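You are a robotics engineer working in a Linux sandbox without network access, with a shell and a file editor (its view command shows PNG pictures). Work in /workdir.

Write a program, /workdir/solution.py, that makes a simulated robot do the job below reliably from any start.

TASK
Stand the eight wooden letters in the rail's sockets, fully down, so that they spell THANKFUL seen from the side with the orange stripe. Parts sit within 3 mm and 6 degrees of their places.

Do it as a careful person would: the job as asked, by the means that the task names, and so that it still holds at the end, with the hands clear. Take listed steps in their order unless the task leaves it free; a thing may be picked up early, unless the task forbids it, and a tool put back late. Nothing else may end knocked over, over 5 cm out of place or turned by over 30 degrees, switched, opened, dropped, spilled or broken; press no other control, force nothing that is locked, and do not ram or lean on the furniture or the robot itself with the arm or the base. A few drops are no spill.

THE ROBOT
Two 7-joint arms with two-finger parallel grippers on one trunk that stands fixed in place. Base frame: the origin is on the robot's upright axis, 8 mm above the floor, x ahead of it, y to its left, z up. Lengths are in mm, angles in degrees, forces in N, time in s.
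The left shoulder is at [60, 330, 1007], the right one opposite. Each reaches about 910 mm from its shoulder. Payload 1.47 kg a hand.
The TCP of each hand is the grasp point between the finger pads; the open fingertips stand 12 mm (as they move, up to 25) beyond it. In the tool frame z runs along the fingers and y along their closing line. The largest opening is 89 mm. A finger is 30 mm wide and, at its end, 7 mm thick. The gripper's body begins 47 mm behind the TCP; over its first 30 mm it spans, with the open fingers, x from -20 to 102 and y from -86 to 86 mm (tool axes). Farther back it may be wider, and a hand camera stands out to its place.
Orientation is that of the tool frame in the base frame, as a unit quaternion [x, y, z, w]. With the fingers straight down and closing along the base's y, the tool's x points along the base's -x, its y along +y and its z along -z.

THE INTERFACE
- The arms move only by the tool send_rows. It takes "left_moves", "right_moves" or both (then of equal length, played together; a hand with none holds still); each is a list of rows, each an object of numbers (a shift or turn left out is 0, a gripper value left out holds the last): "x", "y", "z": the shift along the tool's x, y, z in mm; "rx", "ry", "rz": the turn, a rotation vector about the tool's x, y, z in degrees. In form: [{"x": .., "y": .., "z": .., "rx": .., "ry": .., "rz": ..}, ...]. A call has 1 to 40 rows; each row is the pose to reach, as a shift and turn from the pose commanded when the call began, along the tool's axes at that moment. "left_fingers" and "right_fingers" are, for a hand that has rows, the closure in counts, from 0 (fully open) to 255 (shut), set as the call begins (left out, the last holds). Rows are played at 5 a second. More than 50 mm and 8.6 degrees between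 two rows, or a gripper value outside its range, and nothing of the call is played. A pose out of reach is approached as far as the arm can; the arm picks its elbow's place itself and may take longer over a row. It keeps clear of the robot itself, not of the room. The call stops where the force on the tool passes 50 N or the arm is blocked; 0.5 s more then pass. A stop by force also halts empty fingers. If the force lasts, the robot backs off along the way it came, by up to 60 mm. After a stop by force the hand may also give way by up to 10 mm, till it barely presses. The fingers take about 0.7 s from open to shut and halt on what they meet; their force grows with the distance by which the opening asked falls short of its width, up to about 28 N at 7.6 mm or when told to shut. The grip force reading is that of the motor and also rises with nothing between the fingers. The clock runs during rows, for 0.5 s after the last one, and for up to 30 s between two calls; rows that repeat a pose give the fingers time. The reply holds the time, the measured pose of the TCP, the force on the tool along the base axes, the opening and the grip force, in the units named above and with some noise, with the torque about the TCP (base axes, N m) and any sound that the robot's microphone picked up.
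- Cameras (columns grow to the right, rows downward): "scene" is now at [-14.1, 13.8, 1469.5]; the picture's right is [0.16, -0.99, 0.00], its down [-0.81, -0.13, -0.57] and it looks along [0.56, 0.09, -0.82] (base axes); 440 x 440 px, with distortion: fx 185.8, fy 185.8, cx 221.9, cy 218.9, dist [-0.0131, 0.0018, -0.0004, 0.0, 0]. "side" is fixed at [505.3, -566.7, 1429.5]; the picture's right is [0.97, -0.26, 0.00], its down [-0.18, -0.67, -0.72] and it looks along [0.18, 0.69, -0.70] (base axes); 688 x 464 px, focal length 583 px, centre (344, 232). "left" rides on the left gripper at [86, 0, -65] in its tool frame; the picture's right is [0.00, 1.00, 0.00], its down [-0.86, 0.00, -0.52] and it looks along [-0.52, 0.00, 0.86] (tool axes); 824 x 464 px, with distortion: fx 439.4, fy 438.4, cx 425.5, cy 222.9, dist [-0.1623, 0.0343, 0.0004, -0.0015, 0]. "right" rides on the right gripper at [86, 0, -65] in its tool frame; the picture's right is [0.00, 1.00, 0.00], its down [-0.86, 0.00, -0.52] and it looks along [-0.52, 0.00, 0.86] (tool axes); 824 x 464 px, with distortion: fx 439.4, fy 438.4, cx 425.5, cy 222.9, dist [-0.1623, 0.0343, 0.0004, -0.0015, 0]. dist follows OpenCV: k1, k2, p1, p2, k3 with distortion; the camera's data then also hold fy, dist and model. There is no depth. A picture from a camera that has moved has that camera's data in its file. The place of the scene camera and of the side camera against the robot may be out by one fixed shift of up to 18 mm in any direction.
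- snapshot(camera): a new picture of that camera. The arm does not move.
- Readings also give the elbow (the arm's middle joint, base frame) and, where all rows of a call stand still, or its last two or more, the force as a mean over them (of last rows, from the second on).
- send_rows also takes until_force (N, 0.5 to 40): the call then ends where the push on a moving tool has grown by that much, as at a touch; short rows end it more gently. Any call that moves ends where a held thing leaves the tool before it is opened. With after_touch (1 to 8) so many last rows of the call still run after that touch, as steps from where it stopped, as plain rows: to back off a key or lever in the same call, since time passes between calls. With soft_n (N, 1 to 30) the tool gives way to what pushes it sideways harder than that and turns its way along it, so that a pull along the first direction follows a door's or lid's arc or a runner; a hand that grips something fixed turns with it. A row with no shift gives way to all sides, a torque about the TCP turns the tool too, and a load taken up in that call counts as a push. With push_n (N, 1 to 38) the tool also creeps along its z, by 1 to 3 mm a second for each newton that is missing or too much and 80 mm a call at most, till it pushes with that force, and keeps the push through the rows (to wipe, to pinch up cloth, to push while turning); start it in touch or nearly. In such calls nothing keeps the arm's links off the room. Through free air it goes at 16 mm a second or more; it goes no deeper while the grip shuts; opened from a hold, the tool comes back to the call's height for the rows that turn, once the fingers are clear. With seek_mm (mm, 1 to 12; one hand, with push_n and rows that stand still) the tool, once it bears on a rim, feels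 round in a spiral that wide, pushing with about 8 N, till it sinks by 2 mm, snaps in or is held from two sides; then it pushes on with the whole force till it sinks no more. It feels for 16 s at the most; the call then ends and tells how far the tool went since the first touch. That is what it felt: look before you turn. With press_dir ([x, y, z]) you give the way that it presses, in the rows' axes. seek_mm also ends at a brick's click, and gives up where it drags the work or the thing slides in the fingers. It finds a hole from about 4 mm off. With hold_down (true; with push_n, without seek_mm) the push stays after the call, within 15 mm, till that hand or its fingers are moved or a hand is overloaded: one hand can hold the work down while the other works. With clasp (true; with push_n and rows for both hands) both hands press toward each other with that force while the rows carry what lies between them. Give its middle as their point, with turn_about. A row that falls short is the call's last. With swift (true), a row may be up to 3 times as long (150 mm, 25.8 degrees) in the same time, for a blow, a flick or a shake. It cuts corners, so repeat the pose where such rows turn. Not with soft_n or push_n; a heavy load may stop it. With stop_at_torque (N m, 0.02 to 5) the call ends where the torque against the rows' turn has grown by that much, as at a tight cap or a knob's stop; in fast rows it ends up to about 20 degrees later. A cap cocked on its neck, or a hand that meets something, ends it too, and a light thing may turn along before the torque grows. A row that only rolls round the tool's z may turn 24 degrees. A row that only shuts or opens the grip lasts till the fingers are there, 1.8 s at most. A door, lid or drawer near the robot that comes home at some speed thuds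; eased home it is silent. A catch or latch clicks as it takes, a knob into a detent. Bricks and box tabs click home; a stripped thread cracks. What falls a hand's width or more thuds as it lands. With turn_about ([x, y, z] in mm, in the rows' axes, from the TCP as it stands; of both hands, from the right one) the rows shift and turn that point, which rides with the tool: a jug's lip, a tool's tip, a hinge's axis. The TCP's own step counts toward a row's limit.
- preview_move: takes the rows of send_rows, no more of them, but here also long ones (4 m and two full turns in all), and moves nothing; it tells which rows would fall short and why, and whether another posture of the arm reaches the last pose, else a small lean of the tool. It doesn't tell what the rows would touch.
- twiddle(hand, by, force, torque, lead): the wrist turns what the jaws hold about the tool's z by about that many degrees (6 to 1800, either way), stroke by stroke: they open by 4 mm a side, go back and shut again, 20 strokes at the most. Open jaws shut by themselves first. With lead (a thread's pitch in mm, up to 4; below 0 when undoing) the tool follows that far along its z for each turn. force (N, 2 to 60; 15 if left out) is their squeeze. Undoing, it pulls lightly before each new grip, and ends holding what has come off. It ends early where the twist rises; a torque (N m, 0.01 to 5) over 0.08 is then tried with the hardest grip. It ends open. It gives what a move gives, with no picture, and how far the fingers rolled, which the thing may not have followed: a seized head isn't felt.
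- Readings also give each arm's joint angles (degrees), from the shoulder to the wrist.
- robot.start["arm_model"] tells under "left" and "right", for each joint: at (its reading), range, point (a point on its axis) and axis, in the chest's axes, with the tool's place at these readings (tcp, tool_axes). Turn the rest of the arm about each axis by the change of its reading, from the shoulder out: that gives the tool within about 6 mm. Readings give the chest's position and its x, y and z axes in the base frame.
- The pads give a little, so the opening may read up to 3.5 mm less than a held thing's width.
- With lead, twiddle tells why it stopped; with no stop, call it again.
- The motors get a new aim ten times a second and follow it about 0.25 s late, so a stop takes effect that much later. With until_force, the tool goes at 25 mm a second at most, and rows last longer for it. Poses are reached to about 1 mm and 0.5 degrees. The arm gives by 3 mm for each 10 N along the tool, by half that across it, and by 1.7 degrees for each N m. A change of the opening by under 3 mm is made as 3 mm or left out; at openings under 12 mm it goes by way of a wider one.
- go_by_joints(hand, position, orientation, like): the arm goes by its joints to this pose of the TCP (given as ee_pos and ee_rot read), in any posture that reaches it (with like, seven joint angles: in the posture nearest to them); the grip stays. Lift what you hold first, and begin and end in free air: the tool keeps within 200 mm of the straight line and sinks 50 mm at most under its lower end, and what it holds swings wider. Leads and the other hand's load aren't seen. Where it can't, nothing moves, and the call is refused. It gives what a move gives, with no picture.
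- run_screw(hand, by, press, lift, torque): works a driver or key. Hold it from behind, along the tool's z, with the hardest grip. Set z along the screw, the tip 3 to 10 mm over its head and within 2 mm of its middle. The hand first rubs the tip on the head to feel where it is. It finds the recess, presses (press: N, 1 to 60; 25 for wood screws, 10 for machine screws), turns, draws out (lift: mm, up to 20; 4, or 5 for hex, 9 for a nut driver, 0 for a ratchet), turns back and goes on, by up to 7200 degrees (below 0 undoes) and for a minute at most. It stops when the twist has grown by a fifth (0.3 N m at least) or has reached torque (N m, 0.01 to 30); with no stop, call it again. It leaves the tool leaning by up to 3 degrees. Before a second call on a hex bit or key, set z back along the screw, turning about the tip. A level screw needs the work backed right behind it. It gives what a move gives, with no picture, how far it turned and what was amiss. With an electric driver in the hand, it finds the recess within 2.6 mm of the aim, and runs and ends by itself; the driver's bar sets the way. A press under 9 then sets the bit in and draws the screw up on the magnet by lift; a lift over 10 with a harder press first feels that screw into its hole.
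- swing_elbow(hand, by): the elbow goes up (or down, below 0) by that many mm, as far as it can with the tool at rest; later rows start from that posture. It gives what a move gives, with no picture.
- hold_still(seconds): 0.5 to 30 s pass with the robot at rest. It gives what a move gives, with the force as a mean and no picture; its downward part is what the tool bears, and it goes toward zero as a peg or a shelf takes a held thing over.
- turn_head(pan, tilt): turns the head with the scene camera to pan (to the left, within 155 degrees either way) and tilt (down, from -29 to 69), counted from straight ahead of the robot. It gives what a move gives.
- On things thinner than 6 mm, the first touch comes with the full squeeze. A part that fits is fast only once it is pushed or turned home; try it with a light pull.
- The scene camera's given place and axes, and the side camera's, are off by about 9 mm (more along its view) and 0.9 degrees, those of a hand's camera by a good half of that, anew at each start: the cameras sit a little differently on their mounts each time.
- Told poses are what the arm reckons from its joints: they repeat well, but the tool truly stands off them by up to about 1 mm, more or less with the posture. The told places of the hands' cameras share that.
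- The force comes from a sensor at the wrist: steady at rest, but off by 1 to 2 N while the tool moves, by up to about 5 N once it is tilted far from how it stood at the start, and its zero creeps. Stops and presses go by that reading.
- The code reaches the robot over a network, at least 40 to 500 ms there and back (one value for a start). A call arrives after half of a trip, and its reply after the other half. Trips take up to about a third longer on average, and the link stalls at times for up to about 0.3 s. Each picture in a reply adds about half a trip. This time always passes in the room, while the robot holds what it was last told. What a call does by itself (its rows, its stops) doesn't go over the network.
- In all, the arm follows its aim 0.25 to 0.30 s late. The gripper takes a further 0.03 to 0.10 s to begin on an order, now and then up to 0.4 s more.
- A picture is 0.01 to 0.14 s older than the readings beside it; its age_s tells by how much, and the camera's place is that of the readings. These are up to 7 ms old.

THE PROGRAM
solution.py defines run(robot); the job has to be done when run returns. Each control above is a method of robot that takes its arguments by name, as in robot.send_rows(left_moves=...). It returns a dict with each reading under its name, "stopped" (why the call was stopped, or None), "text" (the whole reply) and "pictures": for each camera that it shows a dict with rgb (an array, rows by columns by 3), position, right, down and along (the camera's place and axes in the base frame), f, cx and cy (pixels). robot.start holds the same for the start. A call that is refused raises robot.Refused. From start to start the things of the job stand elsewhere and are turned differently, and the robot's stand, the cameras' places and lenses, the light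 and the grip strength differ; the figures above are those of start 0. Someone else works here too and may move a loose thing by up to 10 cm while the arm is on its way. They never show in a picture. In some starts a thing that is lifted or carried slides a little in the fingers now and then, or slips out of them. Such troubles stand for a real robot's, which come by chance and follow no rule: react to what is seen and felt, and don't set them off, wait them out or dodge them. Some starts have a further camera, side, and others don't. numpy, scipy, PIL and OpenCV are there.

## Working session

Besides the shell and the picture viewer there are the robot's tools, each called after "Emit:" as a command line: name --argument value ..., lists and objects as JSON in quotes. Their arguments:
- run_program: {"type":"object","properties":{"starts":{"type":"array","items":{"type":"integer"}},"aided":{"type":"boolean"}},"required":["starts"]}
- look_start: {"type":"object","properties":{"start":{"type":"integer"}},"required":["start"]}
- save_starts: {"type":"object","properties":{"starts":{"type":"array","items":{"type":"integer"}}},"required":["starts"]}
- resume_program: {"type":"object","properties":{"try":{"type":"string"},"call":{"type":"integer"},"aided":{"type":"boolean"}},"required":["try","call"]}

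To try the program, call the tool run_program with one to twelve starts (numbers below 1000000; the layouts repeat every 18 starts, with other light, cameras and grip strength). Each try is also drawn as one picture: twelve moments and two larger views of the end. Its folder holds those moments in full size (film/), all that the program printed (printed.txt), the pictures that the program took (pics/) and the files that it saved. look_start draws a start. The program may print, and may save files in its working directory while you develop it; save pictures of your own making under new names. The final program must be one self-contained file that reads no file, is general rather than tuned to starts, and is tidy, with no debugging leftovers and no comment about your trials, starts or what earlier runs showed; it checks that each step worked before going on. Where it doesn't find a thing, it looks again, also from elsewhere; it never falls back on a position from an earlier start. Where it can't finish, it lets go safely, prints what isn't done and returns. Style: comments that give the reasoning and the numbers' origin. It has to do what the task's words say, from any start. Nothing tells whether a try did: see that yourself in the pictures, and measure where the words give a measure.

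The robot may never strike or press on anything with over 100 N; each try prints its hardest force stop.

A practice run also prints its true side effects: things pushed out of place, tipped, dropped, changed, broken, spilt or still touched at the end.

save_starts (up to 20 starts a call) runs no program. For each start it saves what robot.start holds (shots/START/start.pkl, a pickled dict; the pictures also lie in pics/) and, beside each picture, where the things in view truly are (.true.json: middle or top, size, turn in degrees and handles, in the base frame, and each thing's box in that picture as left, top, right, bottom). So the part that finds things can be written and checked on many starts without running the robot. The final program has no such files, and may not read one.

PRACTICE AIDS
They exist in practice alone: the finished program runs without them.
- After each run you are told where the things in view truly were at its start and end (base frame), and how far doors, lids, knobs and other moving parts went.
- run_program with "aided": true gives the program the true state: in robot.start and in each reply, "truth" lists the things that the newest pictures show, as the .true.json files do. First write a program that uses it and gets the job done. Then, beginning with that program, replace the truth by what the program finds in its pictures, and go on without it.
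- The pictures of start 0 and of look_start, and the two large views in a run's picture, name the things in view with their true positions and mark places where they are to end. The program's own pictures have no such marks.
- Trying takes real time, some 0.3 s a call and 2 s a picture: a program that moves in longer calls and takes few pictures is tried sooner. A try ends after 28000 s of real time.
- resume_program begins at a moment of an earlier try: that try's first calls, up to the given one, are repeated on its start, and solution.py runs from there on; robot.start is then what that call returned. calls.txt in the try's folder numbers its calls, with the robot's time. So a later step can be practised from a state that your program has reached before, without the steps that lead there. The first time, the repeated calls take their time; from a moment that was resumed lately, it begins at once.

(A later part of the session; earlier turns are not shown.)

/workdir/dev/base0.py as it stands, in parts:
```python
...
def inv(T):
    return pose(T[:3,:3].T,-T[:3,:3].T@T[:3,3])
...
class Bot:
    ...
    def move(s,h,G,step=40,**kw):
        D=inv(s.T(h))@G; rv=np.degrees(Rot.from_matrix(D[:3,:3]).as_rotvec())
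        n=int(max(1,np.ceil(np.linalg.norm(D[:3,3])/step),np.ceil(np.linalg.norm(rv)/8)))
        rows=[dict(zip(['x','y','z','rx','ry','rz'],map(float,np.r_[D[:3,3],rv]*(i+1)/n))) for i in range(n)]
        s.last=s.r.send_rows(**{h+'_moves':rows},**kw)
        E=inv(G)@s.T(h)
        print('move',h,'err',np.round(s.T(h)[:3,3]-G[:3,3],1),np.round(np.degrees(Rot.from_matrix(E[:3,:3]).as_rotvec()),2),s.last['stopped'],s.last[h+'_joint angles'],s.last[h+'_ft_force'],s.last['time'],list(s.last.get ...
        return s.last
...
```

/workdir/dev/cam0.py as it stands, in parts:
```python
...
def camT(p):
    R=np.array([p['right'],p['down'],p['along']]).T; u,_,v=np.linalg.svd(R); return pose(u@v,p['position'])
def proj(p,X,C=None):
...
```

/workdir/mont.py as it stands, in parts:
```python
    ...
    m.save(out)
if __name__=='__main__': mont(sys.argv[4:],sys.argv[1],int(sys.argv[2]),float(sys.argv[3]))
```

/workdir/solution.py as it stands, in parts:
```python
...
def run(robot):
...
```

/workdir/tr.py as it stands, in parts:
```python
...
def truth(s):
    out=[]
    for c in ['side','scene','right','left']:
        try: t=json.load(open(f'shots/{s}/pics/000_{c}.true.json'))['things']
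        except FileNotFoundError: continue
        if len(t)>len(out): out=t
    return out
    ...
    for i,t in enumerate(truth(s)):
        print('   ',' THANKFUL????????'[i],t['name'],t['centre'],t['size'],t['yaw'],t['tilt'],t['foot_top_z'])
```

View /workdir/v/a.png

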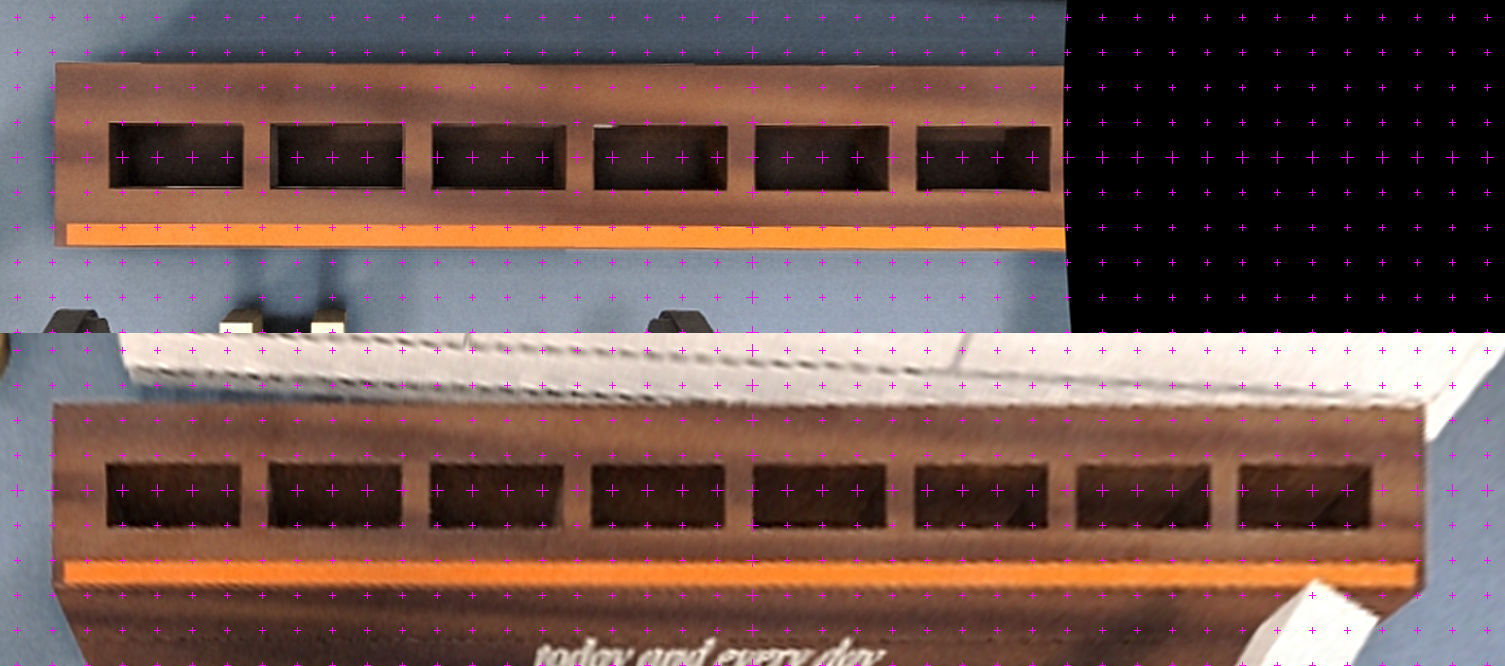

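View /workdir/v/b.png

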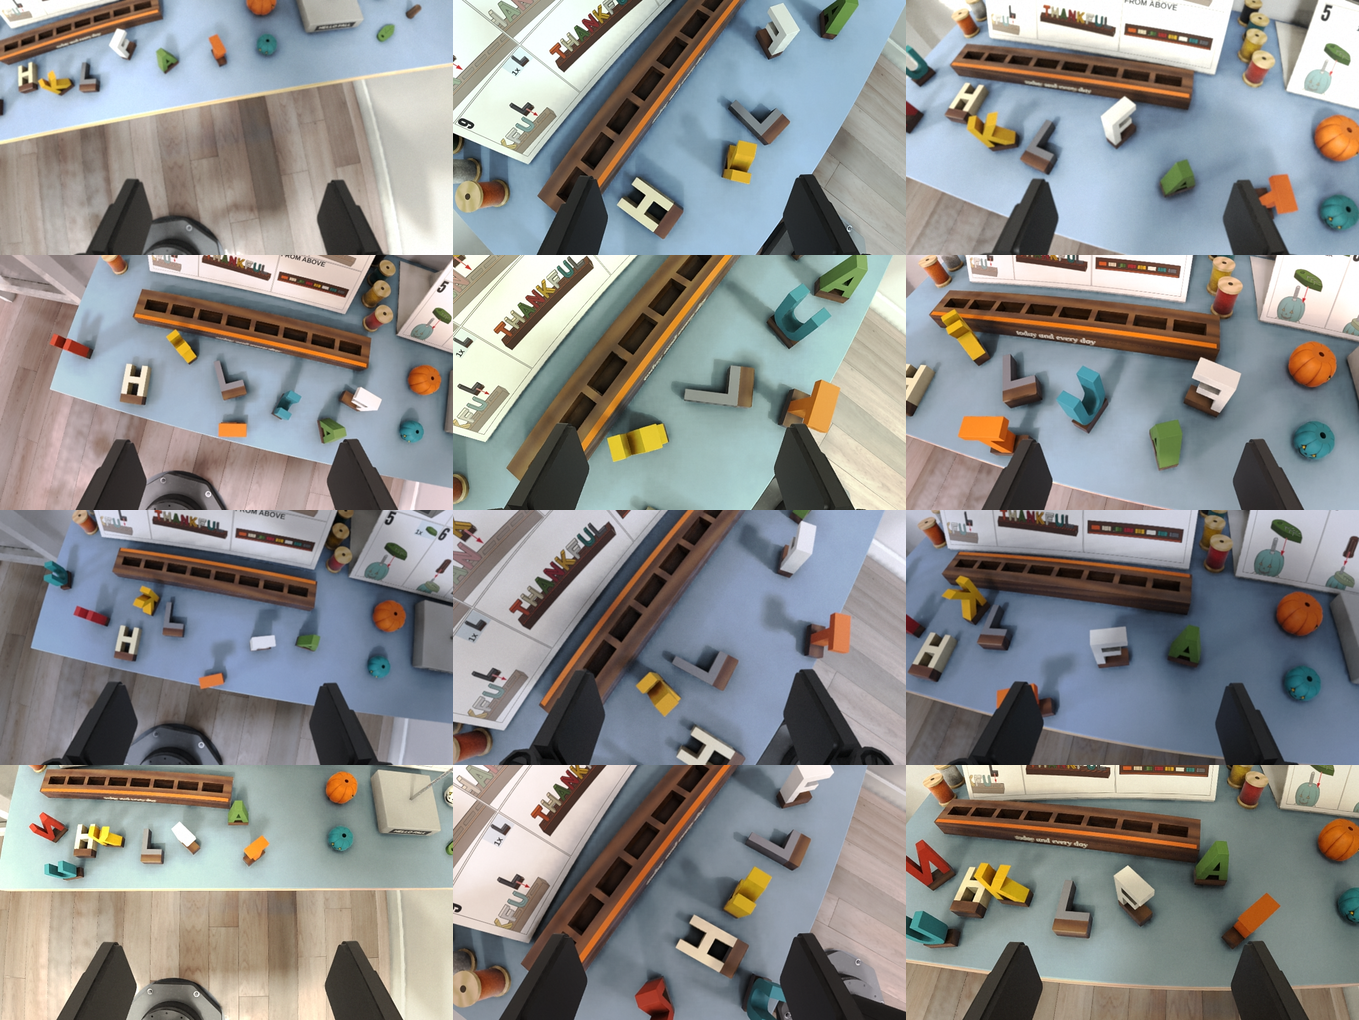

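```bash
cd /workdir && mkdir -p src && cat > src/10_shapes.py <<'E'
import itertools

import cv2
import numpy as np
from scipy import ndimage
from scipy.spatial.transform import Rotation

WORD = "THANKFUL"
HANDS = ("left", "right")
SIDE = {"left": 1, "right": -1}
X, Y, Z = np.eye(3)


# ---------------------------------------------------------------- geometry

def pose(R=None, p=None):
    T = np.eye(4)
    if R is not None:
        T[:3, :3] = R
    if p is not None:
        T[:3, 3] = p
    return T


def shift(p):
    return pose(p=p)


def turn(rotvec):
    """Rotation matrix of a rotation vector in degrees."""
    return cv2.Rodrigues(np.radians(np.asarray(rotvec, float)))[0]


def rotvec(R):
    return np.degrees(Rotation.from_matrix(R[:3, :3]).as_rotvec())


def inverse(T):
    return pose(T[:3, :3].T, -T[:3, :3].T @ T[:3, 3])


def apply(T, points):
    return np.asarray(points, float) @ T[:3, :3].T + T[:3, 3]


def norm(v):
    return np.linalg.norm(v, axis=-1)


def unit(v):
    return v / np.maximum(norm(v), 1e-9)[..., None]


def twisted(T, step, pivot):
    """T shifted by step[:3] and turned by step[3:] about the pivot, all in base axes."""
    R = turn(step[3:])
    return pose(R, pivot - R @ pivot + step[:3]) @ T


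def apart(A, B, point=(0, 0, 0)):
    """Distance (at a point of theirs) and angle between two poses."""
    return norm(apply(A, point) - apply(B, point)), norm(rotvec(inverse(A) @ B))


def lattice(low, high, step):
    """Points that fill a box, its faces included."""
    axes = [np.linspace(a, b, int(np.ceil(abs(b - a) / step)) + 1) for a, b in zip(low, high)]
    return np.stack(np.meshgrid(*axes, indexing="ij"), -1).reshape(-1, len(axes))


# ---------------------------------------------------------------- the kit's shapes
# Proportions read off rectified close-up pictures, in mm for a rail 400 mm long. The
# kit's true size is one common factor, which is measured anew in every run.
# A letter's frame: origin in the middle of its sole, x to the reader's right, y away from
# the reader, z up. The rail's frame is alike, so its stripe lies toward -y.

WIDTH, THICK, HEIGHT, FOOT, BEVEL = 38.0, 18.0, 64.0, 14.0, 1.0
MIDDLE = np.array([0, 0, HEIGHT / 2])
RAIL = np.array([400.0, 54.0, 28.0])
SOCKET = np.array([39.0, 19.0, 14.0])
PITCH = 47.0
SOCKET_X = (np.arange(len(WORD)) - 3.5) * PITCH
STRIPE = (-197.0, -26.0, 197.0, -20.0)


def rectangle(x0, y0, x1, y1):
    return [(x0, y0), (x1, y0), (x1, y1), (x0, y1)]


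def mirrored(right_half):
    return right_half + [(-x, z) for x, z in reversed(right_half)]


def arc(radius, angles):
    return [(radius * np.cos(a), 31 + radius * np.sin(a)) for a in np.radians(angles)]


# Outlines in (x, z), with the wood to the left of the way round.
GLYPHS = {
    "T": [mirrored([(5.5, 14), (5.5, 54), (19, 54), (19, 64)])],
    "H": [mirrored([(9, 34), (9, 14), (19, 14), (19, 64), (9, 64), (9, 44)])],
    "A": [mirrored([(6, 24), (8.3, 14), (19, 14), (6.4, 64)]), [(-3.8, 33), (0, 49.7), (3.8, 33)]],
    "N": [[(-19, 14), (-9, 14), (-9, 44), (8, 14), (19, 14), (19, 64), (9, 64), (9, 34),
           (-8, 64), (-19, 64)]],
    "K": [[(-19, 14), (-9, 14), (-9, 34.6), (6.4, 14), (19, 14), (0, 40.7), (18.5, 64),
           (6.3, 64), (-9, 45.3), (-9, 64), (-19, 64)]],
    "F": [[(-19, 14), (-9, 14), (-9, 34), (11, 34), (11, 44), (-9, 44), (-9, 54), (19, 54),
           (19, 64), (-19, 64)]],
    "U": [mirrored(arc(19, [-63.5, -45, -30, -15, 0]) + [(19, 64), (9, 64)]
                   + arc(9, [0, -26, -52, -77]))],
    "L": [[(-19, 14), (18, 14), (18, 24), (-9, 24), (-9, 64), (-19, 64)]],
}
SYMMETRIC = "THAU"      # these read the same from behind


class Shape:
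    """Points along a solid's edges, each with its tangent and its two faces' normals."""

    def set_edges(self, edges, spacing):
        rows = []
        for a, b, first, second in edges:
            a, b = np.array(a, float), np.array(b, float)
            count = max(1, round(norm(b - a) / spacing))
            margin = min(1.0 / norm(b - a), 0.3)        # corners are rounded by blur
            for t in margin + (1 - 2 * margin) * (np.arange(count) + 0.5) / count:
                rows.append([a + t * (b - a), unit(b - a), first, second])
        rows = np.array(rows, float)
        self.points, self.tangents, self.normals = rows[:, 0], rows[:, 1], rows[:, 2:]

    def hides(self, points, eye):
        """Which of the points this solid hides from the eye (both in its own frame)."""
        ray = eye - points
        ray = np.where(np.abs(ray) < 1e-6, 1e-6, ray)
        a, b = (self.low - points) / ray, (self.high - points) / ray
        enter = np.maximum(np.minimum(a, b).max(1), 0)
        leave = np.minimum(np.maximum(a, b).min(1), 1)
        hidden = enter < leave
        t = np.linspace(enter[hidden], leave[hidden], 16, axis=1)[:, 1:-1, None]
        hidden[hidden] = self.contains(points[hidden, None] + t * ray[hidden, None]).any(1)
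        return hidden


def sides(outline):
    """Each side of a plane outline: its two ends and its outward normal."""
    for a, b in zip(outline, outline[1:] + outline[:1]):
        yield a, b, unit(np.array([b[1] - a[1], a[0] - b[0]], float))


def block_edges(half_x, half_y, bottom, top):
    walls = list(sides(rectangle(-half_x, -half_y, half_x, half_y)))
    for (a, b, n), (_, _, following) in zip(walls, walls[1:] + walls[:1]):
        yield (*a, bottom), (*b, bottom), (*n, 0), -Z
        yield (*a, top), (*b, top), (*n, 0), Z
        yield (*b, bottom), (*b, top), (*n, 0), (*following, 0)


class LetterShape(Shape):
    low = np.array([-WIDTH / 2, -THICK / 2, 0])
    high = np.array([WIDTH / 2, THICK / 2, HEIGHT])

    def __init__(self, outlines):
        edges = list(block_edges(WIDTH / 2, THICK / 2, BEVEL, FOOT))
        paint = []
        for outline in outlines:
            walls = list(sides(outline))
            for (a, b, n), (_, c, m) in zip(walls, walls[1:] + walls[:1]):
                normal = (n[0], 0, n[1])
                if a[1] == b[1] == FOOT:        # glued to the foot, whose top takes its part
                    normal = Z
                else:
                    edges += [((a[0], y, a[1]), (b[0], y, b[1]), normal, np.sign(y) * Y)
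                              for y in (-THICK / 2, THICK / 2)]
                    count = max(1, round(norm(np.subtract(a, b)) / 5))
                    paint += [((x, y, z), normal) for y in (-5, 0, 5)
                              for x, z in np.linspace(a, b, 2 * count + 1)[1::2]]
                if n @ m < 0.85:                # a gentler bend shows no edge
                    following = Z if b[1] == c[1] == FOOT else (m[0], 0, m[1])
                    edges.append(((b[0], -THICK / 2, b[1]), (b[0], THICK / 2, b[1]),
                                  normal, following))
        self.set_edges(edges, 2.5)
        # The face as a bitmap of 4 cells a mm.
        self.face = np.zeros((int(4 * HEIGHT) + 1, int(4 * WIDTH) + 1), np.uint8)
        cv2.fillPoly(self.face, [np.int32(np.round(4 * np.add(o, (WIDTH / 2, 0))))
                                 for o in outlines], 1)
        core = ndimage.distance_transform_edt(np.pad(self.face, 1))[1:-1, 1:-1] > 8
        paint += [((4 * i + 3 - WIDTH / 2, y, 4 * k + 1), np.sign(y) * Y)
                  for k, i in np.argwhere(core[4::16, 12::16]) for y in (-THICK / 2, THICK / 2)]
        self.face[:int(4 * FOOT)] = 1
        wood = [((x, y, z), (*n, 0)) for z in (4, 10)
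                for a, b, n in sides(rectangle(*self.low[:2], *self.high[:2]))
                for x, y in np.linspace(a, b, 9)[1::2]]
        wood += [((x, y, 0), -Z) for x, y in lattice((-14, -4), (14, 4), 10)]
        # Spots (place, normal) on the painted and on the bare faces.
        self.paint, self.wood = np.array(paint, float), np.array(wood, float)

    def contains(self, points):
        cells = np.clip(np.round(4 * (points - self.low)), 0, 4 * (self.high - self.low)).astype(int)
        within = ((points >= self.low) & (points <= self.high)).all(-1)
        return within & (self.face[cells[..., 2], cells[..., 0]] > 0)


class RailShape(Shape):
    low, high = RAIL * (-0.5, -0.5, 0), RAIL * (0.5, 0.5, 1)

    def __init__(self):
        edges = [e for e in block_edges(RAIL[0] / 2, RAIL[1] / 2, 0, RAIL[2])
                 # The top edge beside the stripe blurs into the stripe's own.
                 if not (e[0][1] == e[1][1] < 0 and e[0][2] == RAIL[2])]
        for x in SOCKET_X:
            mouth = rectangle(x - SOCKET[0] / 2, -SOCKET[1] / 2, x + SOCKET[0] / 2, SOCKET[1] / 2)
            edges += [((*a, RAIL[2]), (*b, RAIL[2]), Z, Z) for a, b, _ in sides(mouth)]
        edges += [((*a, RAIL[2]), (*b, RAIL[2]), Z, Z) for a, b, _ in sides(rectangle(*STRIPE))]
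        self.set_edges(edges, 4.0)

    def contains(self, points):
        x, y, z = np.moveaxis(points, -1, 0)
        hollow = ((np.abs(x[..., None] - SOCKET_X).min(-1) < SOCKET[0] / 2)
                  & (np.abs(y) < SOCKET[1] / 2) & (z > RAIL[2] - SOCKET[2]))
        return ((points >= self.low) & (points <= self.high)).all(-1) & ~hollow


SHAPES = {name: LetterShape(outlines) for name, outlines in GLYPHS.items()}
SHAPES["rail"] = RailShape()


class Body:
    """A shape at a pose and a size."""

    def __init__(self, name, T, scale):
        self.name, self.shape, self.T, self.scale = name, SHAPES[name], T, scale

    def at(self, T):
        return Body(self.name, T, self.scale)

    def to_base(self, points):
        return apply(self.T, self.scale * np.asarray(points, float))

    def to_own(self, points):
        return apply(inverse(self.T), points) / self.scale

    @property
    def centre(self):
        return self.to_base((self.shape.low + self.shape.high) / 2)

    @property
    def corners(self):
        return self.to_base(list(itertools.product(*zip(self.shape.low, self.shape.high))))


# ---------------------------------------------------------------- the gripper's shape

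FULL_OPENING = 88.8
CAMERA_PLACE = np.array([86.0, 0, -65])
CAMERA_AXIS = np.array([-0.517, 0, 0.856])


def tip_reach(opening):
    """How far the fingertips stand beyond the TCP: they swing on links 55 mm long, which
    gives the stated 12 mm when open and 25 mm at the most."""
    return np.sqrt(55.0 ** 2 - (opening / 2 - 9) ** 2) - 30


def finger_boxes(opening):
    """Pad, its backing and the knuckle of both fingers as boxes (low, high) in tool axes,
    as one hand's camera shows the other hand."""
    tip, inner = tip_reach(opening), opening / 2
    for half_x, depth, first, last in ((16, 7, 46, 0), (9.5, 13.5, 46, 8), (16, 21, 64, 39)):
        for y0, y1 in ((inner, inner + depth), (-inner - depth, -inner)):
            yield (-half_x, y0, tip - first), (half_x, y1, tip - last)

E
cat > src/20_vision.py <<'E'

# ---------------------------------------------------------------- pictures and edge fitting

class Camera:
    """A hand's camera: where it is told to sit on the tool, and the correction to that."""

    def __init__(self, tool, picture):
        self.told = inverse(tool) @ told_camera_pose(picture)
        self.correction = np.eye(4)


def told_camera_pose(picture):
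    axes = np.array([picture["right"], picture["down"], picture["along"]], float).T
    return pose(Rotation.from_matrix(axes).as_matrix(), picture["position"])


class View:
    """One picture of a hand's camera."""

    def __init__(self, picture, camera, opening):
        self.camera, self.told = camera, told_camera_pose(picture)
        self.tool = self.told @ inverse(camera.told)
        self.focal = np.array([picture["f"], picture.get("fy", picture["f"])])
        self.centre = np.array([picture["cx"], picture["cy"]])
        self.lens = np.array(picture.get("dist", np.zeros(5)), float)
        self.rgb = cv2.GaussianBlur(np.asarray(picture["rgb"], np.float32), (0, 0), 0.7)
        # Pixels that show the room: neither the picture's border nor the hand's own fingers.
        self.clear = np.pad(np.ones(np.subtract(self.rgb.shape[:2], 8), np.uint8), 4)
        for low, high in finger_boxes(opening):
            corners = lattice(np.subtract(low, (1, 0.6, 1)), np.add(high, (1, 0.6, 1)), 12)
            pixels = self.project(apply(self.tool, corners))
            pixels = pixels[np.abs(pixels).max(1) < 5000]
            if len(pixels) > 2:
                cv2.fillConvexPoly(self.clear, cv2.convexHull(np.int32(pixels)), 0)

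    @property
    def T(self):
        return self.told @ self.camera.correction

    @property
    def eye(self):
        return self.T[:3, 3]

    def project(self, points):
        local = apply(inverse(self.T), points)
        depth = np.maximum(local[..., 2], 1e-3)
        x, y = local[..., 0] / depth, local[..., 1] / depth
        k1, k2, p1, p2, k3 = self.lens
        r2 = x * x + y * y
        radial = 1 + r2 * (k1 + r2 * (k2 + r2 * k3))
        bent = np.stack([x * radial + 2 * p1 * x * y + p2 * (r2 + 2 * x * x),
                         y * radial + 2 * p2 * x * y + p1 * (r2 + 2 * y * y)], -1)
        # The lens model holds within the field of view only (60 degrees off the axis).
        return np.where(r2[..., None] < 3, bent * self.focal + self.centre, -9999.0)

    def sample(self, pixels, image=None):
        image = self.rgb if image is None else image
        flat = np.asarray(pixels, np.float32).reshape(-1, 2)
        # remap takes maps of under 32767 columns, so fold the list into rows.
        folded = np.pad(flat, ((0, 256 - len(flat) % 256), (0, 0))).reshape(-1, 256, 2)
        values = cv2.remap(image, folded, None, cv2.INTER_LINEAR)
        channels = image.shape[2:]
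        return values.reshape(-1, *channels)[:len(flat)].reshape(*pixels.shape[:-1], *channels)

    def shows(self, points, bodies=()):
        """Which points are in the picture and hidden by none of the bodies."""
        seen = self.sample(self.project(points), self.clear) > 0
        for body in bodies:
            seen[seen] = ~body.shape.hides(body.to_own(points[seen]), body.to_own(self.eye))
        return seen

    def visible_edges(self, body, others=()):
        """Indices of the body's edge points that should show here."""
        shape = body.shape
        sight = unit(body.to_own(self.eye) - shape.points)
        facing = np.einsum("nfk,nk->nf", shape.normals, sight)
        # A face seen at a grazing angle is a sliver; only its outer edge can be told.
        sliver = (facing.min(1) > 0) & (facing.min(1) < 0.07)
        end_on = np.abs((shape.tangents * sight).sum(1)) > 0.985
        index = np.flatnonzero((facing.max(1) > 0) & ~sliver & ~end_on)
        lifted = shape.points[index] + 0.4 * shape.normals[index].sum(1)
        return index[self.shows(body.to_base(lifted), [body, *others])]

    def edge_pixels(self, body, index):
        """Where these edge points fall, their normals there, and pixels per mm along them."""
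        points = body.shape.points[index]
        pixels = self.project(body.to_base(points))
        along = self.project(body.to_base(points + body.shape.tangents[index])) - pixels
        return pixels, unit(along[:, ::-1] * (1, -1)), norm(along)

    def colours(self, body, spots, others=()):
        """Colours of those spots on the body's faces that show here."""
        facing = (unit(body.to_own(self.eye) - spots[:, 0]) * spots[:, 1]).sum(1) > 0.25
        points = body.to_base(spots[facing, 0] + 0.4 * spots[facing, 1])
        return self.sample(self.project(points[self.shows(points, [body, *others])]))


class Matches:
    """For each visible edge point of a body, the colour step found nearest across the edge."""

    def __init__(self, view, body, radius, others=()):
        self.view = view
        self.index = view.visible_edges(body, others)
        pixels, self.across, stretch = view.edge_pixels(body, self.index)
        offsets = np.arange(-radius - 1, radius + 1.1, 0.5)
        line = pixels[:, None] + offsets[:, None] * self.across[:, None]
        along = (self.across[:, ::-1] * (1, -1))[:, None]
        profile = sum(view.sample(line + k * along) for k in (-1.5, 0, 1.5)) / 3
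        slope = norm(profile[:, 2:] - profile[:, :-2])
        before, here, after = slope[:, :-2], slope[:, 1:-1], slope[:, 2:]
        offsets = offsets[2:-2]
        peaks = np.sqrt(here) * ((here >= before) & (here > after))
        best = np.arange(len(pixels)), (peaks * np.exp(-(offsets / radius) ** 2)).argmax(1)
        bend = np.minimum(before[best] - 2 * here[best] + after[best], -1e-6)
        self.offset = offsets[best[1]] + np.clip((before - after)[best] / (4 * bend), -0.25, 0.25)
        self.found = pixels + self.offset[:, None] * self.across
        # Grain makes steps of up to 4 grey levels a pixel; from 12 on a step is surely real.
        self.strength = np.clip((peaks[best] ** 2 - 4) / 8, 0, 1)
        # Points that crowd together in the picture repeat each other.
        self.weight = np.minimum(stretch / 1.5, 1)

    def agreement(self):
        """How much of the outline is found where it should be, and how much was looked for."""
        return (self.weight * self.strength * np.exp(-(self.offset / 1.6) ** 2)).sum(), self.weight.sum()

    def equations(self, body, pivot, tolerance):
        """Weighted residuals in pixels, and their slopes for a twist of the body about the
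        pivot, for a twist of the camera on its mount, and for the body's size."""
        view, points = self.view, body.to_base(body.shape.points[self.index])
        pixels = view.project(points)
        residual = ((self.found - pixels) * self.across).sum(1)
        weight = np.sqrt(self.weight * self.strength) / (1 + (residual / tolerance) ** 2)
        slope = np.stack([((view.project(points + 0.1 * axis) - pixels) * self.across).sum(1)
                          for axis in (X, Y, Z)], 1) * 10 * weight[:, None]
        R = view.T[:3, :3]
        return (residual * weight,
                np.c_[slope, np.radians(np.cross(points - pivot, slope))],
                -np.c_[slope @ R, np.radians(np.cross(points - view.eye, slope)) @ R],
                (slope * (points - body.T[:3, 3])).sum(1) / body.scale)


# How far a fit may move a body: spreads along x, y, z in mm, then about them in degrees.
ON_TABLE = (10, 10, 0.1, 0.01, 0.01, 10)
LEVEL = (10, 10, 1, 0.05, 0.05, 5)
ANYHOW = (5, 5, 5, 8, 8, 8)


def fit(body, views, spread, radii=(6, 4, 3, 2), others=(), frame=None):
    """Move the body till its edges lie on those in the pictures. The spread counts in the
    given frame, else in base axes at the body's centre."""
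    frame = shift(body.centre) if frame is None else frame
    pivot, axes = frame[:3, 3], np.kron(np.eye(2), frame[:3, :3])
    stiffness = axes @ np.diag(1 / np.square(spread, dtype=float)) @ axes.T
    start, total = body.T, np.zeros(6)
    for radius in radii:
        matches = [Matches(view, body, radius, others) for view in views]
        for tolerance in (radius, radius * 0.7, radius * 0.5):
            A, b = stiffness.copy(), -stiffness @ total
            for match in matches:
                residual, slope, _, _ = match.equations(body, pivot + total[:3], tolerance)
                A += slope.T @ slope
                b += slope.T @ residual
            total += np.linalg.solve(A, b)
            body = body.at(twisted(start, total, pivot))
    return body


def edge_score(body, views, others=()):
    """The share of the body's outline that the pictures bear out; little in view counts less."""
    found, sought = np.sum([Matches(v, body, 3, others).agreement() for v in views] + [(0, 8)], 0)
    return found / sought


# ---------------------------------------------------------------- finding the rail

def spot_rail(views, top, low, high, yaws, scales):
    """The rail's rough pose, by matching its look from above (orange stripe, brown top, dark
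    sockets, on a bluish table) with the pictures laid flat at the height of its top."""
    cell, half = 3.0, 78
    margin = cell * half
    xs, ys = (np.arange(a - margin, b + margin + cell, cell) for a, b in zip(low, high))
    plane = np.stack(np.meshgrid(xs, ys, [top], indexing="ij"), -1)[:, :, 0]
    seen_warmth = np.zeros(plane.shape[:2], np.float32)
    for view in views:
        pixels = view.project(plane)
        rgb, seen = view.sample(pixels), np.float32(view.sample(pixels, view.clear))
        warmth = (rgb[..., 0] - rgb[..., 2]) * seen
        local = cv2.GaussianBlur(warmth, (0, 0), 4) / (cv2.GaussianBlur(seen, (0, 0), 4) + 1e-3)
        seen_warmth += np.clip(warmth - local, -40, 60) * seen
    offsets = lattice((-margin, -margin, 0), (margin, margin, 0), cell).reshape(2 * half + 1, -1, 3)
    best = -np.inf, None
    for yaw, scale in itertools.product(yaws, scales):
        own = offsets @ turn(yaw * Z) / scale + (RAIL[2] - 1) * Z
        wood = SHAPES["rail"].contains(own)
        stripe = wood & (own[..., 1] < STRIPE[3])
        look = np.float32(1.0 * SHAPES["rail"].contains(own * (1, 1, 0)) + wood + 2.0 * stripe)
        look = cv2.GaussianBlur(look, (0, 0), 0.8) - cv2.GaussianBlur(look, (0, 0), 4)
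        scores = cv2.matchTemplate(seen_warmth, look / np.linalg.norm(look), cv2.TM_CCORR)
        i, j = np.unravel_index(scores.argmax(), scores.shape)
        if scores[i, j] > best[0]:
            place = plane[i + half, j + half] - RAIL[2] * scale * Z
            best = scores[i, j], Body("rail", pose(turn(yaw * Z), place), scale)
    return best[1]


def heading_of(direction):
    return np.degrees(np.arctan2(direction[1], direction[0]))


def rail_in_view(view, rough):
    """The rail as one picture shows it, whatever the camera's error; None if it doesn't."""
    place, yaw = rough.T[:2, 3], heading_of(rough.T[:3, 0])
    rail = spot_rail([view], rough.to_base(RAIL[2] * Z)[2], place - 21, place + 21,
                     yaw + np.arange(-3, 3.1, 1.5), rough.scale * np.arange(0.91, 1.1, 0.03))
    rail = fit(rail, [view], (10, 10, 15, 0.5, 0.7, 3), (8, 6, 4, 3, 2))
    return rail if edge_score(rail, [view]) > 0.45 else None


def calibrate(views, rough):
    """Fit the rail's pose, the kit's size and both cameras' mounts to all the pictures
    together. The arm's own travel between the pictures is the yardstick."""
    singles = [(view, rail_in_view(view, rough)) for view in views]
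    matches = [Matches(view, single, 2) for view, single in singles if single]
    cameras = list(dict.fromkeys(view.camera for view in views))
    rail = rough
    # Unknowns: the rail (level on the table), its size, then each mount (stated to be off by
    # some 5 mm and half a degree). Each picture's pose also has the arm's own small error.
    spread = np.r_[50, 50, 50, 1e-3, 1e-3, 20, 0.2, np.tile([6, 6, 8, 0.7, 0.7, 0.7], len(cameras))]
    arm_error = np.diag(1 / np.square([0.15, 0.15, 0.15, 0.025, 0.025, 0.025]))
    errors = {view: np.zeros(6) for view in views}
    for step, tolerance in enumerate((100, 100, 10, 4, 3, 2, 2, 2)):
        if step in (4, 6):
            matches = [Matches(view, rail, tolerance + 1) for view in views]
        A = np.diag(1 / spread ** 2)
        b = -A @ np.concatenate([np.zeros(7)] + [np.r_[c.correction[:3, 3], rotvec(c.correction)]
                                                 for c in cameras])
        for match in matches:
            residual, by_pose, by_mount, by_size = match.equations(rail, rail.T[:3, 3], tolerance)
            slope = np.zeros((len(residual), len(spread)))
            first = 7 + 6 * cameras.index(match.view.camera)
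            slope[:, :6], slope[:, 6], slope[:, first:first + 6] = by_pose, by_size, by_mount
            link = slope.T @ by_mount
            absorbed = link @ np.linalg.inv(by_mount.T @ by_mount + arm_error)
            A += slope.T @ slope - absorbed @ link.T
            b += slope.T @ residual - absorbed @ by_mount.T @ residual
        change = np.linalg.solve(A, b)
        rail = Body("rail", twisted(rail.T, change[:6], rail.T[:3, 3]), rail.scale + change[6])
        for camera, twist in zip(cameras, change[7:].reshape(-1, 6)):
            camera.correction = camera.correction @ pose(turn(twist[3:]), twist[:3])
    return rail

E
sed -i '/errors = {view: np.zeros(6)/d' src/20_vision.py
cat > build.sh <<'E'
#!/bin/bash
cd /workdir; cat src/[0-9]*.py > sol.py
E
chmod +x build.sh; ./build.sh
cat > t1.py <<'E'
import pickle,glob,time,sys
from sol import *
np.set_printoptions(precision=2,suppress=True,linewidth=200)
def load(d):
    S=pickle.load(open(d+'/shots.pkl','rb')); tr=pickle.load(open(d+'/truth.pkl','rb'))
    M=pose(np.array([[0,-.8558,-.5173],[1,0,0],[0,-.5173,.8558]]),[86.2,0,-64.8])
    cams={h:Camera(told_camera_pose(S[i]['pictures'][h])@inverse(M),S[i]['pictures'][h]) for i,h in enumerate(HANDS)}
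    return S,tr,cams
if __name__=='__main__':
  for d in sorted(glob.glob('runs/005_*')):
    S,tr,cams=load(d)
    V=[View(s['pictures'][s['cam']],cams[s['cam']],88.8) for s in S]
    t=time.time()
    r=spot_rail(V[:2],763,(500,-500),(900,400),[a+b for a in(-90,90) for b in range(-30,31,3)],(.93,1,1.07))
    t1=time.time()
    r2=calibrate(V,r)
    T=tr[0]
    print(d[9:],r.T[:2,3]-T['centre'][:2],'|',r2.T[:3,3]-[*T['centre'][:2],T['foot_top_z'][0]],round(heading_of(r2.T[:3,0])-T['yaw'],1),round(r2.scale*400-T['size'][0],1),np.array([edge_score(r2,[v]) for v in V]).round(1),round(t1-t,1),round(time.time()-t1,1))
    pickle.dump((r2.T,r2.scale,{h:c.correction for h,c in cams.items()}),open(d+'/cal.pkl','wb'))
E
python3 t1.py
```

```text
start1 [10.  7.] | [ 0.33  0.2  -0.35] 0.4 0.1 [0.9 0.9 0.9 0.8 0.9 0.9 0.9 0.9 0.9 0.9] 0.7 2.1
start10 [-4.  2.] | [-0.24 -1.73 -1.08] -0.5 -1.8 [0.9 0.9 0.9 0.8 0.9 0.9 0.8 0.8 0.9 0.7] 0.7 2.1
start11 [9. 9.] | [0.47 1.06 1.21] 0.3 -0.7 [0.9 0.9 0.9 0.8 0.8 0.8 0.9 0.8 0.8 0.8] 0.7 2.1
start18 [-234. -140.] | [-231.11 -138.59    8.42] 176.0 47.9 [0.1 0.3 0.  0.  0.  0.  0.  0.  0.1 0. ] 0.6 2.0
start2 [-2. -2.] | [ 0.06 -0.65  0.37] 0.1 -0.8 [0.8 0.9 0.6 0.9 0.9 0.9 0.8 0.9 0.9 0.9] 0.6 2.0
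start22 [-9.  0.] | [ 0.17 -0.3  -0.22] 0.3 -0.1 [0.9 0.9 0.9 0.8 0.9 0.8 0.9 0.9 0.9 0.9] 0.6 2.0
start3 [-2. -2.] | [-0.79  0.6   0.07] 0.2 -1.3 [0.9 0.9 0.9 0.8 0.8 0.8 0.9 0.8 0.8 0.9] 0.6 2.0
start5 [-3.  5.] | [ 0.03 -0.36  0.31] -0.2 -0.6 [0.8 0.9 0.9 0.9 0.9 0.9 0.8 0.9 0.8 0.9] 0.6 2.0
start6 [-7. 12.] | [-0.72  0.7  -0.73] -0.2 -1.5 [0.9 0.9 0.9 0.9 0.9 0.9 0.9 0.9 0.9 0.9] 0.7 2.1
start7 [17. 14.] | [0.47 0.62 0.32] 0.0 -0.8 [0.9 0.9 0.9 0.9 0.8 0.9 0.9 0.9 0.9 0.9] 0.7 2.1
start8 [-4. -2.] | [-0.36  0.85  0.51] -0.3 -0.4 [0.9 0.9 0.8 0.8 0.9 0.9 0.9 0.9 0.9 0.9] 0.7 2.1
start9 [-3.  5.] | [ 0.07 -0.4   0.34] 0.3 -0.6 [0.8 0.8 0.8 0.8 0.8 0.9 0.9 0.8 0.8 0.9] 0.7 2.2
```

```bash
cd /workdir && cat >> t1.py <<'E'
def true_bodies(tr,z,k):
    out={}
    for ch,t in zip(WORD,[t for t in tr if t['name']=='wooden letter']):
        R=turn(t['yaw']*Z)@turn(-t['tilt']*X); c=np.array([*t['centre'][:2],z+(9 if t['tilt'] else 32)*k])
        out[ch]=Body(ch,pose(R,c-R@MIDDLE*k),k)
    return out
def calibrated(d):
    S,tr,cams=load(d); T,k,cor=pickle.load(open(d+'/cal.pkl','rb'))
    for h in cams: cams[h].correction=cor[h]
    return [View(s['pictures'][s['cam']],cams[s['cam']],88.8) for s in S],Body('rail',T,k),tr
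def draw(v,bodies,z=1,box=None):
    im=np.clip(v.rgb*(0.75+.25*v.clear[...,None]),0,255).astype(np.uint8)
    im=cv2.resize(im,None,fx=z,fy=z,interpolation=cv2.INTER_CUBIC)
    for b in bodies:
        px=v.edge_pixels(b,v.visible_edges(b,[o for o in bodies if o is not b]))[0]
        for u in px: cv2.circle(im,tuple(np.int32(np.round((u+.5)*z-.5))),1 if z>1 else 0,(255,0,255),-1)
    if box: im=im[box[1]*z:box[3]*z,box[0]*z:box[2]*z]
    return im
E
cat > t2.py <<'E'
from t1 import *
d='runs/005_start18';S,tr,cams=load(d);V=[View(s['pictures'][s['cam']],cams[s['cam']],88.8) for s in S]
r2=calibrate(V,Body('rail',pose(turn(-76*Z),[785,60,735]),1.));pickle.dump((r2.T,r2.scale,{h:c.correction for h,c in cams.items()}),open(d+'/cal.pkl','wb'))
res={n:[[] for _ in SHAPES[n].points] for n in SHAPES};cols={n:[] for n in list(WORD)+['wood','table','finger']}
for d in sorted(glob.glob('runs/005_*')):
    V,rail,tr=calibrated(d);B=true_bodies(tr,rail.T[2,3],rail.scale);sc=[];er=[]
    for n in WORD:
        o=[b for m,b in B.items() if m!=n]+[rail]
        f=fit(B[n],V[2:],ON_TABLE,others=o);er.append(apart(f.T,B[n].T,MIDDLE));B[n]=f;sc.append(edge_score(f,V[2:],o))
    print(d[9:],np.array(sc),np.max(er,0))
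    B['rail']=rail
    for v in V[2:]:
        g=rail.to_base(lattice((-250,-170,0),(250,170,0),10));g=g[g[:,0]<rail.T[0,3]-60];tb=v.sample(v.project(g[v.shows(g,B.values())]));ref=np.median(tb,0)
        cols['table'].append((tb,ref))
        for n,b in B.items():
            o=[x for x in B.values() if x is not b]
            if n!='rail':
                c=v.colours(b,b.shape.paint,o)
                if len(c)>10: cols[n].append((c,ref))
                c=v.colours(b,b.shape.wood,o)
                if len(c)>4: cols['wood'].append((c,ref))
            f=fit(b,[v],(1,1,.3,.05,.05,.5),(2,),o);m=Matches(v,f,2,o)
            for i,of,ac,st in zip(m.index,m.offset,m.across,m.strength):
                if st>.9:
                    P=f.shape.points[i];px=v.project(f.to_base(np.r_[[P],P+np.eye(3)]));res[n][i].append(np.r_[(px[1:]-px[0])@ac,of])
pickle.dump(cols,open('cols.pkl','wb'))
for n,sh in SHAPES.items():
    key={}
    for i,(p,t) in enumerate(zip(sh.points,sh.tangents)):
        t=t*np.sign(t@[1,.31,.17]); key.setdefault(tuple(np.round(np.r_[p-t*(p@t),t],1)+0.),[]).extend(res[n][i])
    out=[]
    for k,r in key.items():
        if len(r)<60: continue
        r=np.array(r);t=np.array(k[3:])
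        if n=='rail': 
            if abs(t[2])>.5: continue
            dirn=np.abs(np.cross(t,Z))
        else:
            if abs(t[1])>.5: continue
            dirn=np.cross(t,Y);dirn*=np.sign(dirn[np.abs(dirn).argmax()])
        a=r[:,:3]@dirn;ok=np.abs(a)>.5
        if ok.sum()<40: continue
        dv=np.median(r[ok,3]/a[ok])
        if n=='rail' or abs(dv)>.3: out.append(f"{'%g,%g,%g'%k[:3]}{'xyz'[np.abs(dirn).argmax()]}{dv:+.2f}")
    print(n,' '.join(out))
E
python3 t2.py; python3 - <<'E'
import pickle,numpy as np,cv2
cols=pickle.load(open('/workdir/cols.pkl','rb'))
pal=dict(T=(255,128,0),H=(200,190,120),A=(0,170,0),N=(220,0,0),K=(230,210,0),F=(255,0,255),U=(0,150,150),L=(0,0,0),wood=(110,60,30),table=(100,150,255))
im=np.full((600,1200,3),255,np.uint8)
for n,c in pal.items():
    F=[]
    for a,ref in cols[n]:
        l=np.log(a+12);r=np.log(ref+12)
        for k,q in enumerate((np.median(l,0),np.median(l,0)-r)):
            u,v=q[0]-q[1],q[1]-q[2];cv2.circle(im,(int(300+600*k+u*230),int(480-v*260)),2,c,-1)
        F.append([u,v,q.mean()])
    print(n,np.mean(F,0).round(2),np.std(F,0).round(2))
cv2.imwrite('/workdir/v/a.png',im[...,::-1])
E
```

```text
start1 [0.83 0.89 0.75 0.73 0.78 0.8  0.77 0.83] [0.57 0.6 ]
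start10 [0.73 0.81 0.69 0.72 0.73 0.7  0.84 0.71] [1.87 0.69]
start11 [0.81 0.83 0.69 0.74 0.75 0.77 0.65 0.73] [1.4  0.94]
start18 [0.74 0.88 0.69 0.76 0.82 0.84 0.82 0.8 ] [0.71 0.71]
start2 [0.77 0.79 0.74 0.81 0.82 0.81 0.84 0.74] [1.19 0.44]
start22 [0.77 0.9  0.72 0.76 0.8  0.83 0.79 0.82] [0.83 0.55]
start3 [0.72 0.78 0.8  0.7  0.76 0.78 0.75 0.72] [1.78 1.1 ]
start5 [0.82 0.9  0.74 0.82 0.81 0.83 0.84 0.81] [0.85 0.55]
start6 [0.81 0.87 0.8  0.77 0.82 0.81 0.85 0.77] [1.7  0.54]
start7 [0.74 0.86 0.65 0.7  0.71 0.8  0.77 0.73] [1.28 0.82]
start8 [0.8  0.89 0.7  0.8  0.82 0.86 0.88 0.8 ] [1.08 0.77]
start9 [0.77 0.88 0.69 0.71 0.83 0.81 0.66 0.77] [1.77 0.88]
T 0,-9,54z+0.45 0,9,54z+0.44 0,9,64z-0.36
H 0,-9,1z-0.43
A 21.2,9,5.3x-0.41 -21.2,-9,5.3x+0.35 -21.2,9,5.3x+0.41
N 12.1,-9,6.8x+0.64 12.1,9,6.8x+0.68 21.4,-9,12.1x-0.72 21.4,9,12.1x-0.65
K 0,9,14z+0.32 10.8,-9,8.1x-0.36 10.8,9,8.1x-0.33 19.2,-9,13.7x-0.31 19.2,9,13.7x-0.32
F 0,9,1z-0.32 0,-9,44z+0.34 0,9,44z+0.40
U 0,9,14z+0.36
L 18,-9,0x+0.91 18,9,0x+0.71
rail 0,-27,0y+0.13 200,0,0x+0.18 200,0,28x+0.10 0,27,0y-0.10 0,27,28y-0.09 -200,0,0x-0.03 -200,0,28x-0.09 0,-9.5,28y+0.08 -145,0,28x-0.22 0,9.5,28y-0.13 -184,0,28x+0.01 -98,0,28x-0.13 -137,0,28x-0.02 -51,0,28x-0.11 -90,0,28x+0.01 -4,0,28x-0.10 -43,0,28x+0.04 43,0,28x-0.08 4,0,28x+0.07 90,0,28x-0.03 51,0,28x+0.12 137,0,28x+0.07 98,0,28x+0.13 184,0,28x+0.09 145,0,28x+0.19 0,-26,28y-0.19 197,0,28x-0.57 0,-20,28y+0.23 -197,0,28x+0.60
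T [ 0.67  0.84 -0.49] [0.1  0.26 0.22]
H [0.13 0.22 0.17] [0.04 0.05 0.24]
A [-0.15  0.66 -0.7 ] [0.04 0.07 0.22]
N [ 1.13  0.21 -0.88] [0.11 0.17 0.14]
K [ 0.32  1.31 -0.46] [0.04 0.2  0.17]
F [0.11 0.11 0.19] [0.02 0.04 0.18]
U [-0.57  0.06 -0.73] [0.08 0.06 0.23]
L [ 0.11  0.07 -0.28] [0.02 0.04 0.26]
wood [ 0.29  0.17 -0.95] [0.08 0.08 0.3 ]
table [-0.  0. -0.] [0. 0. 0.]
```

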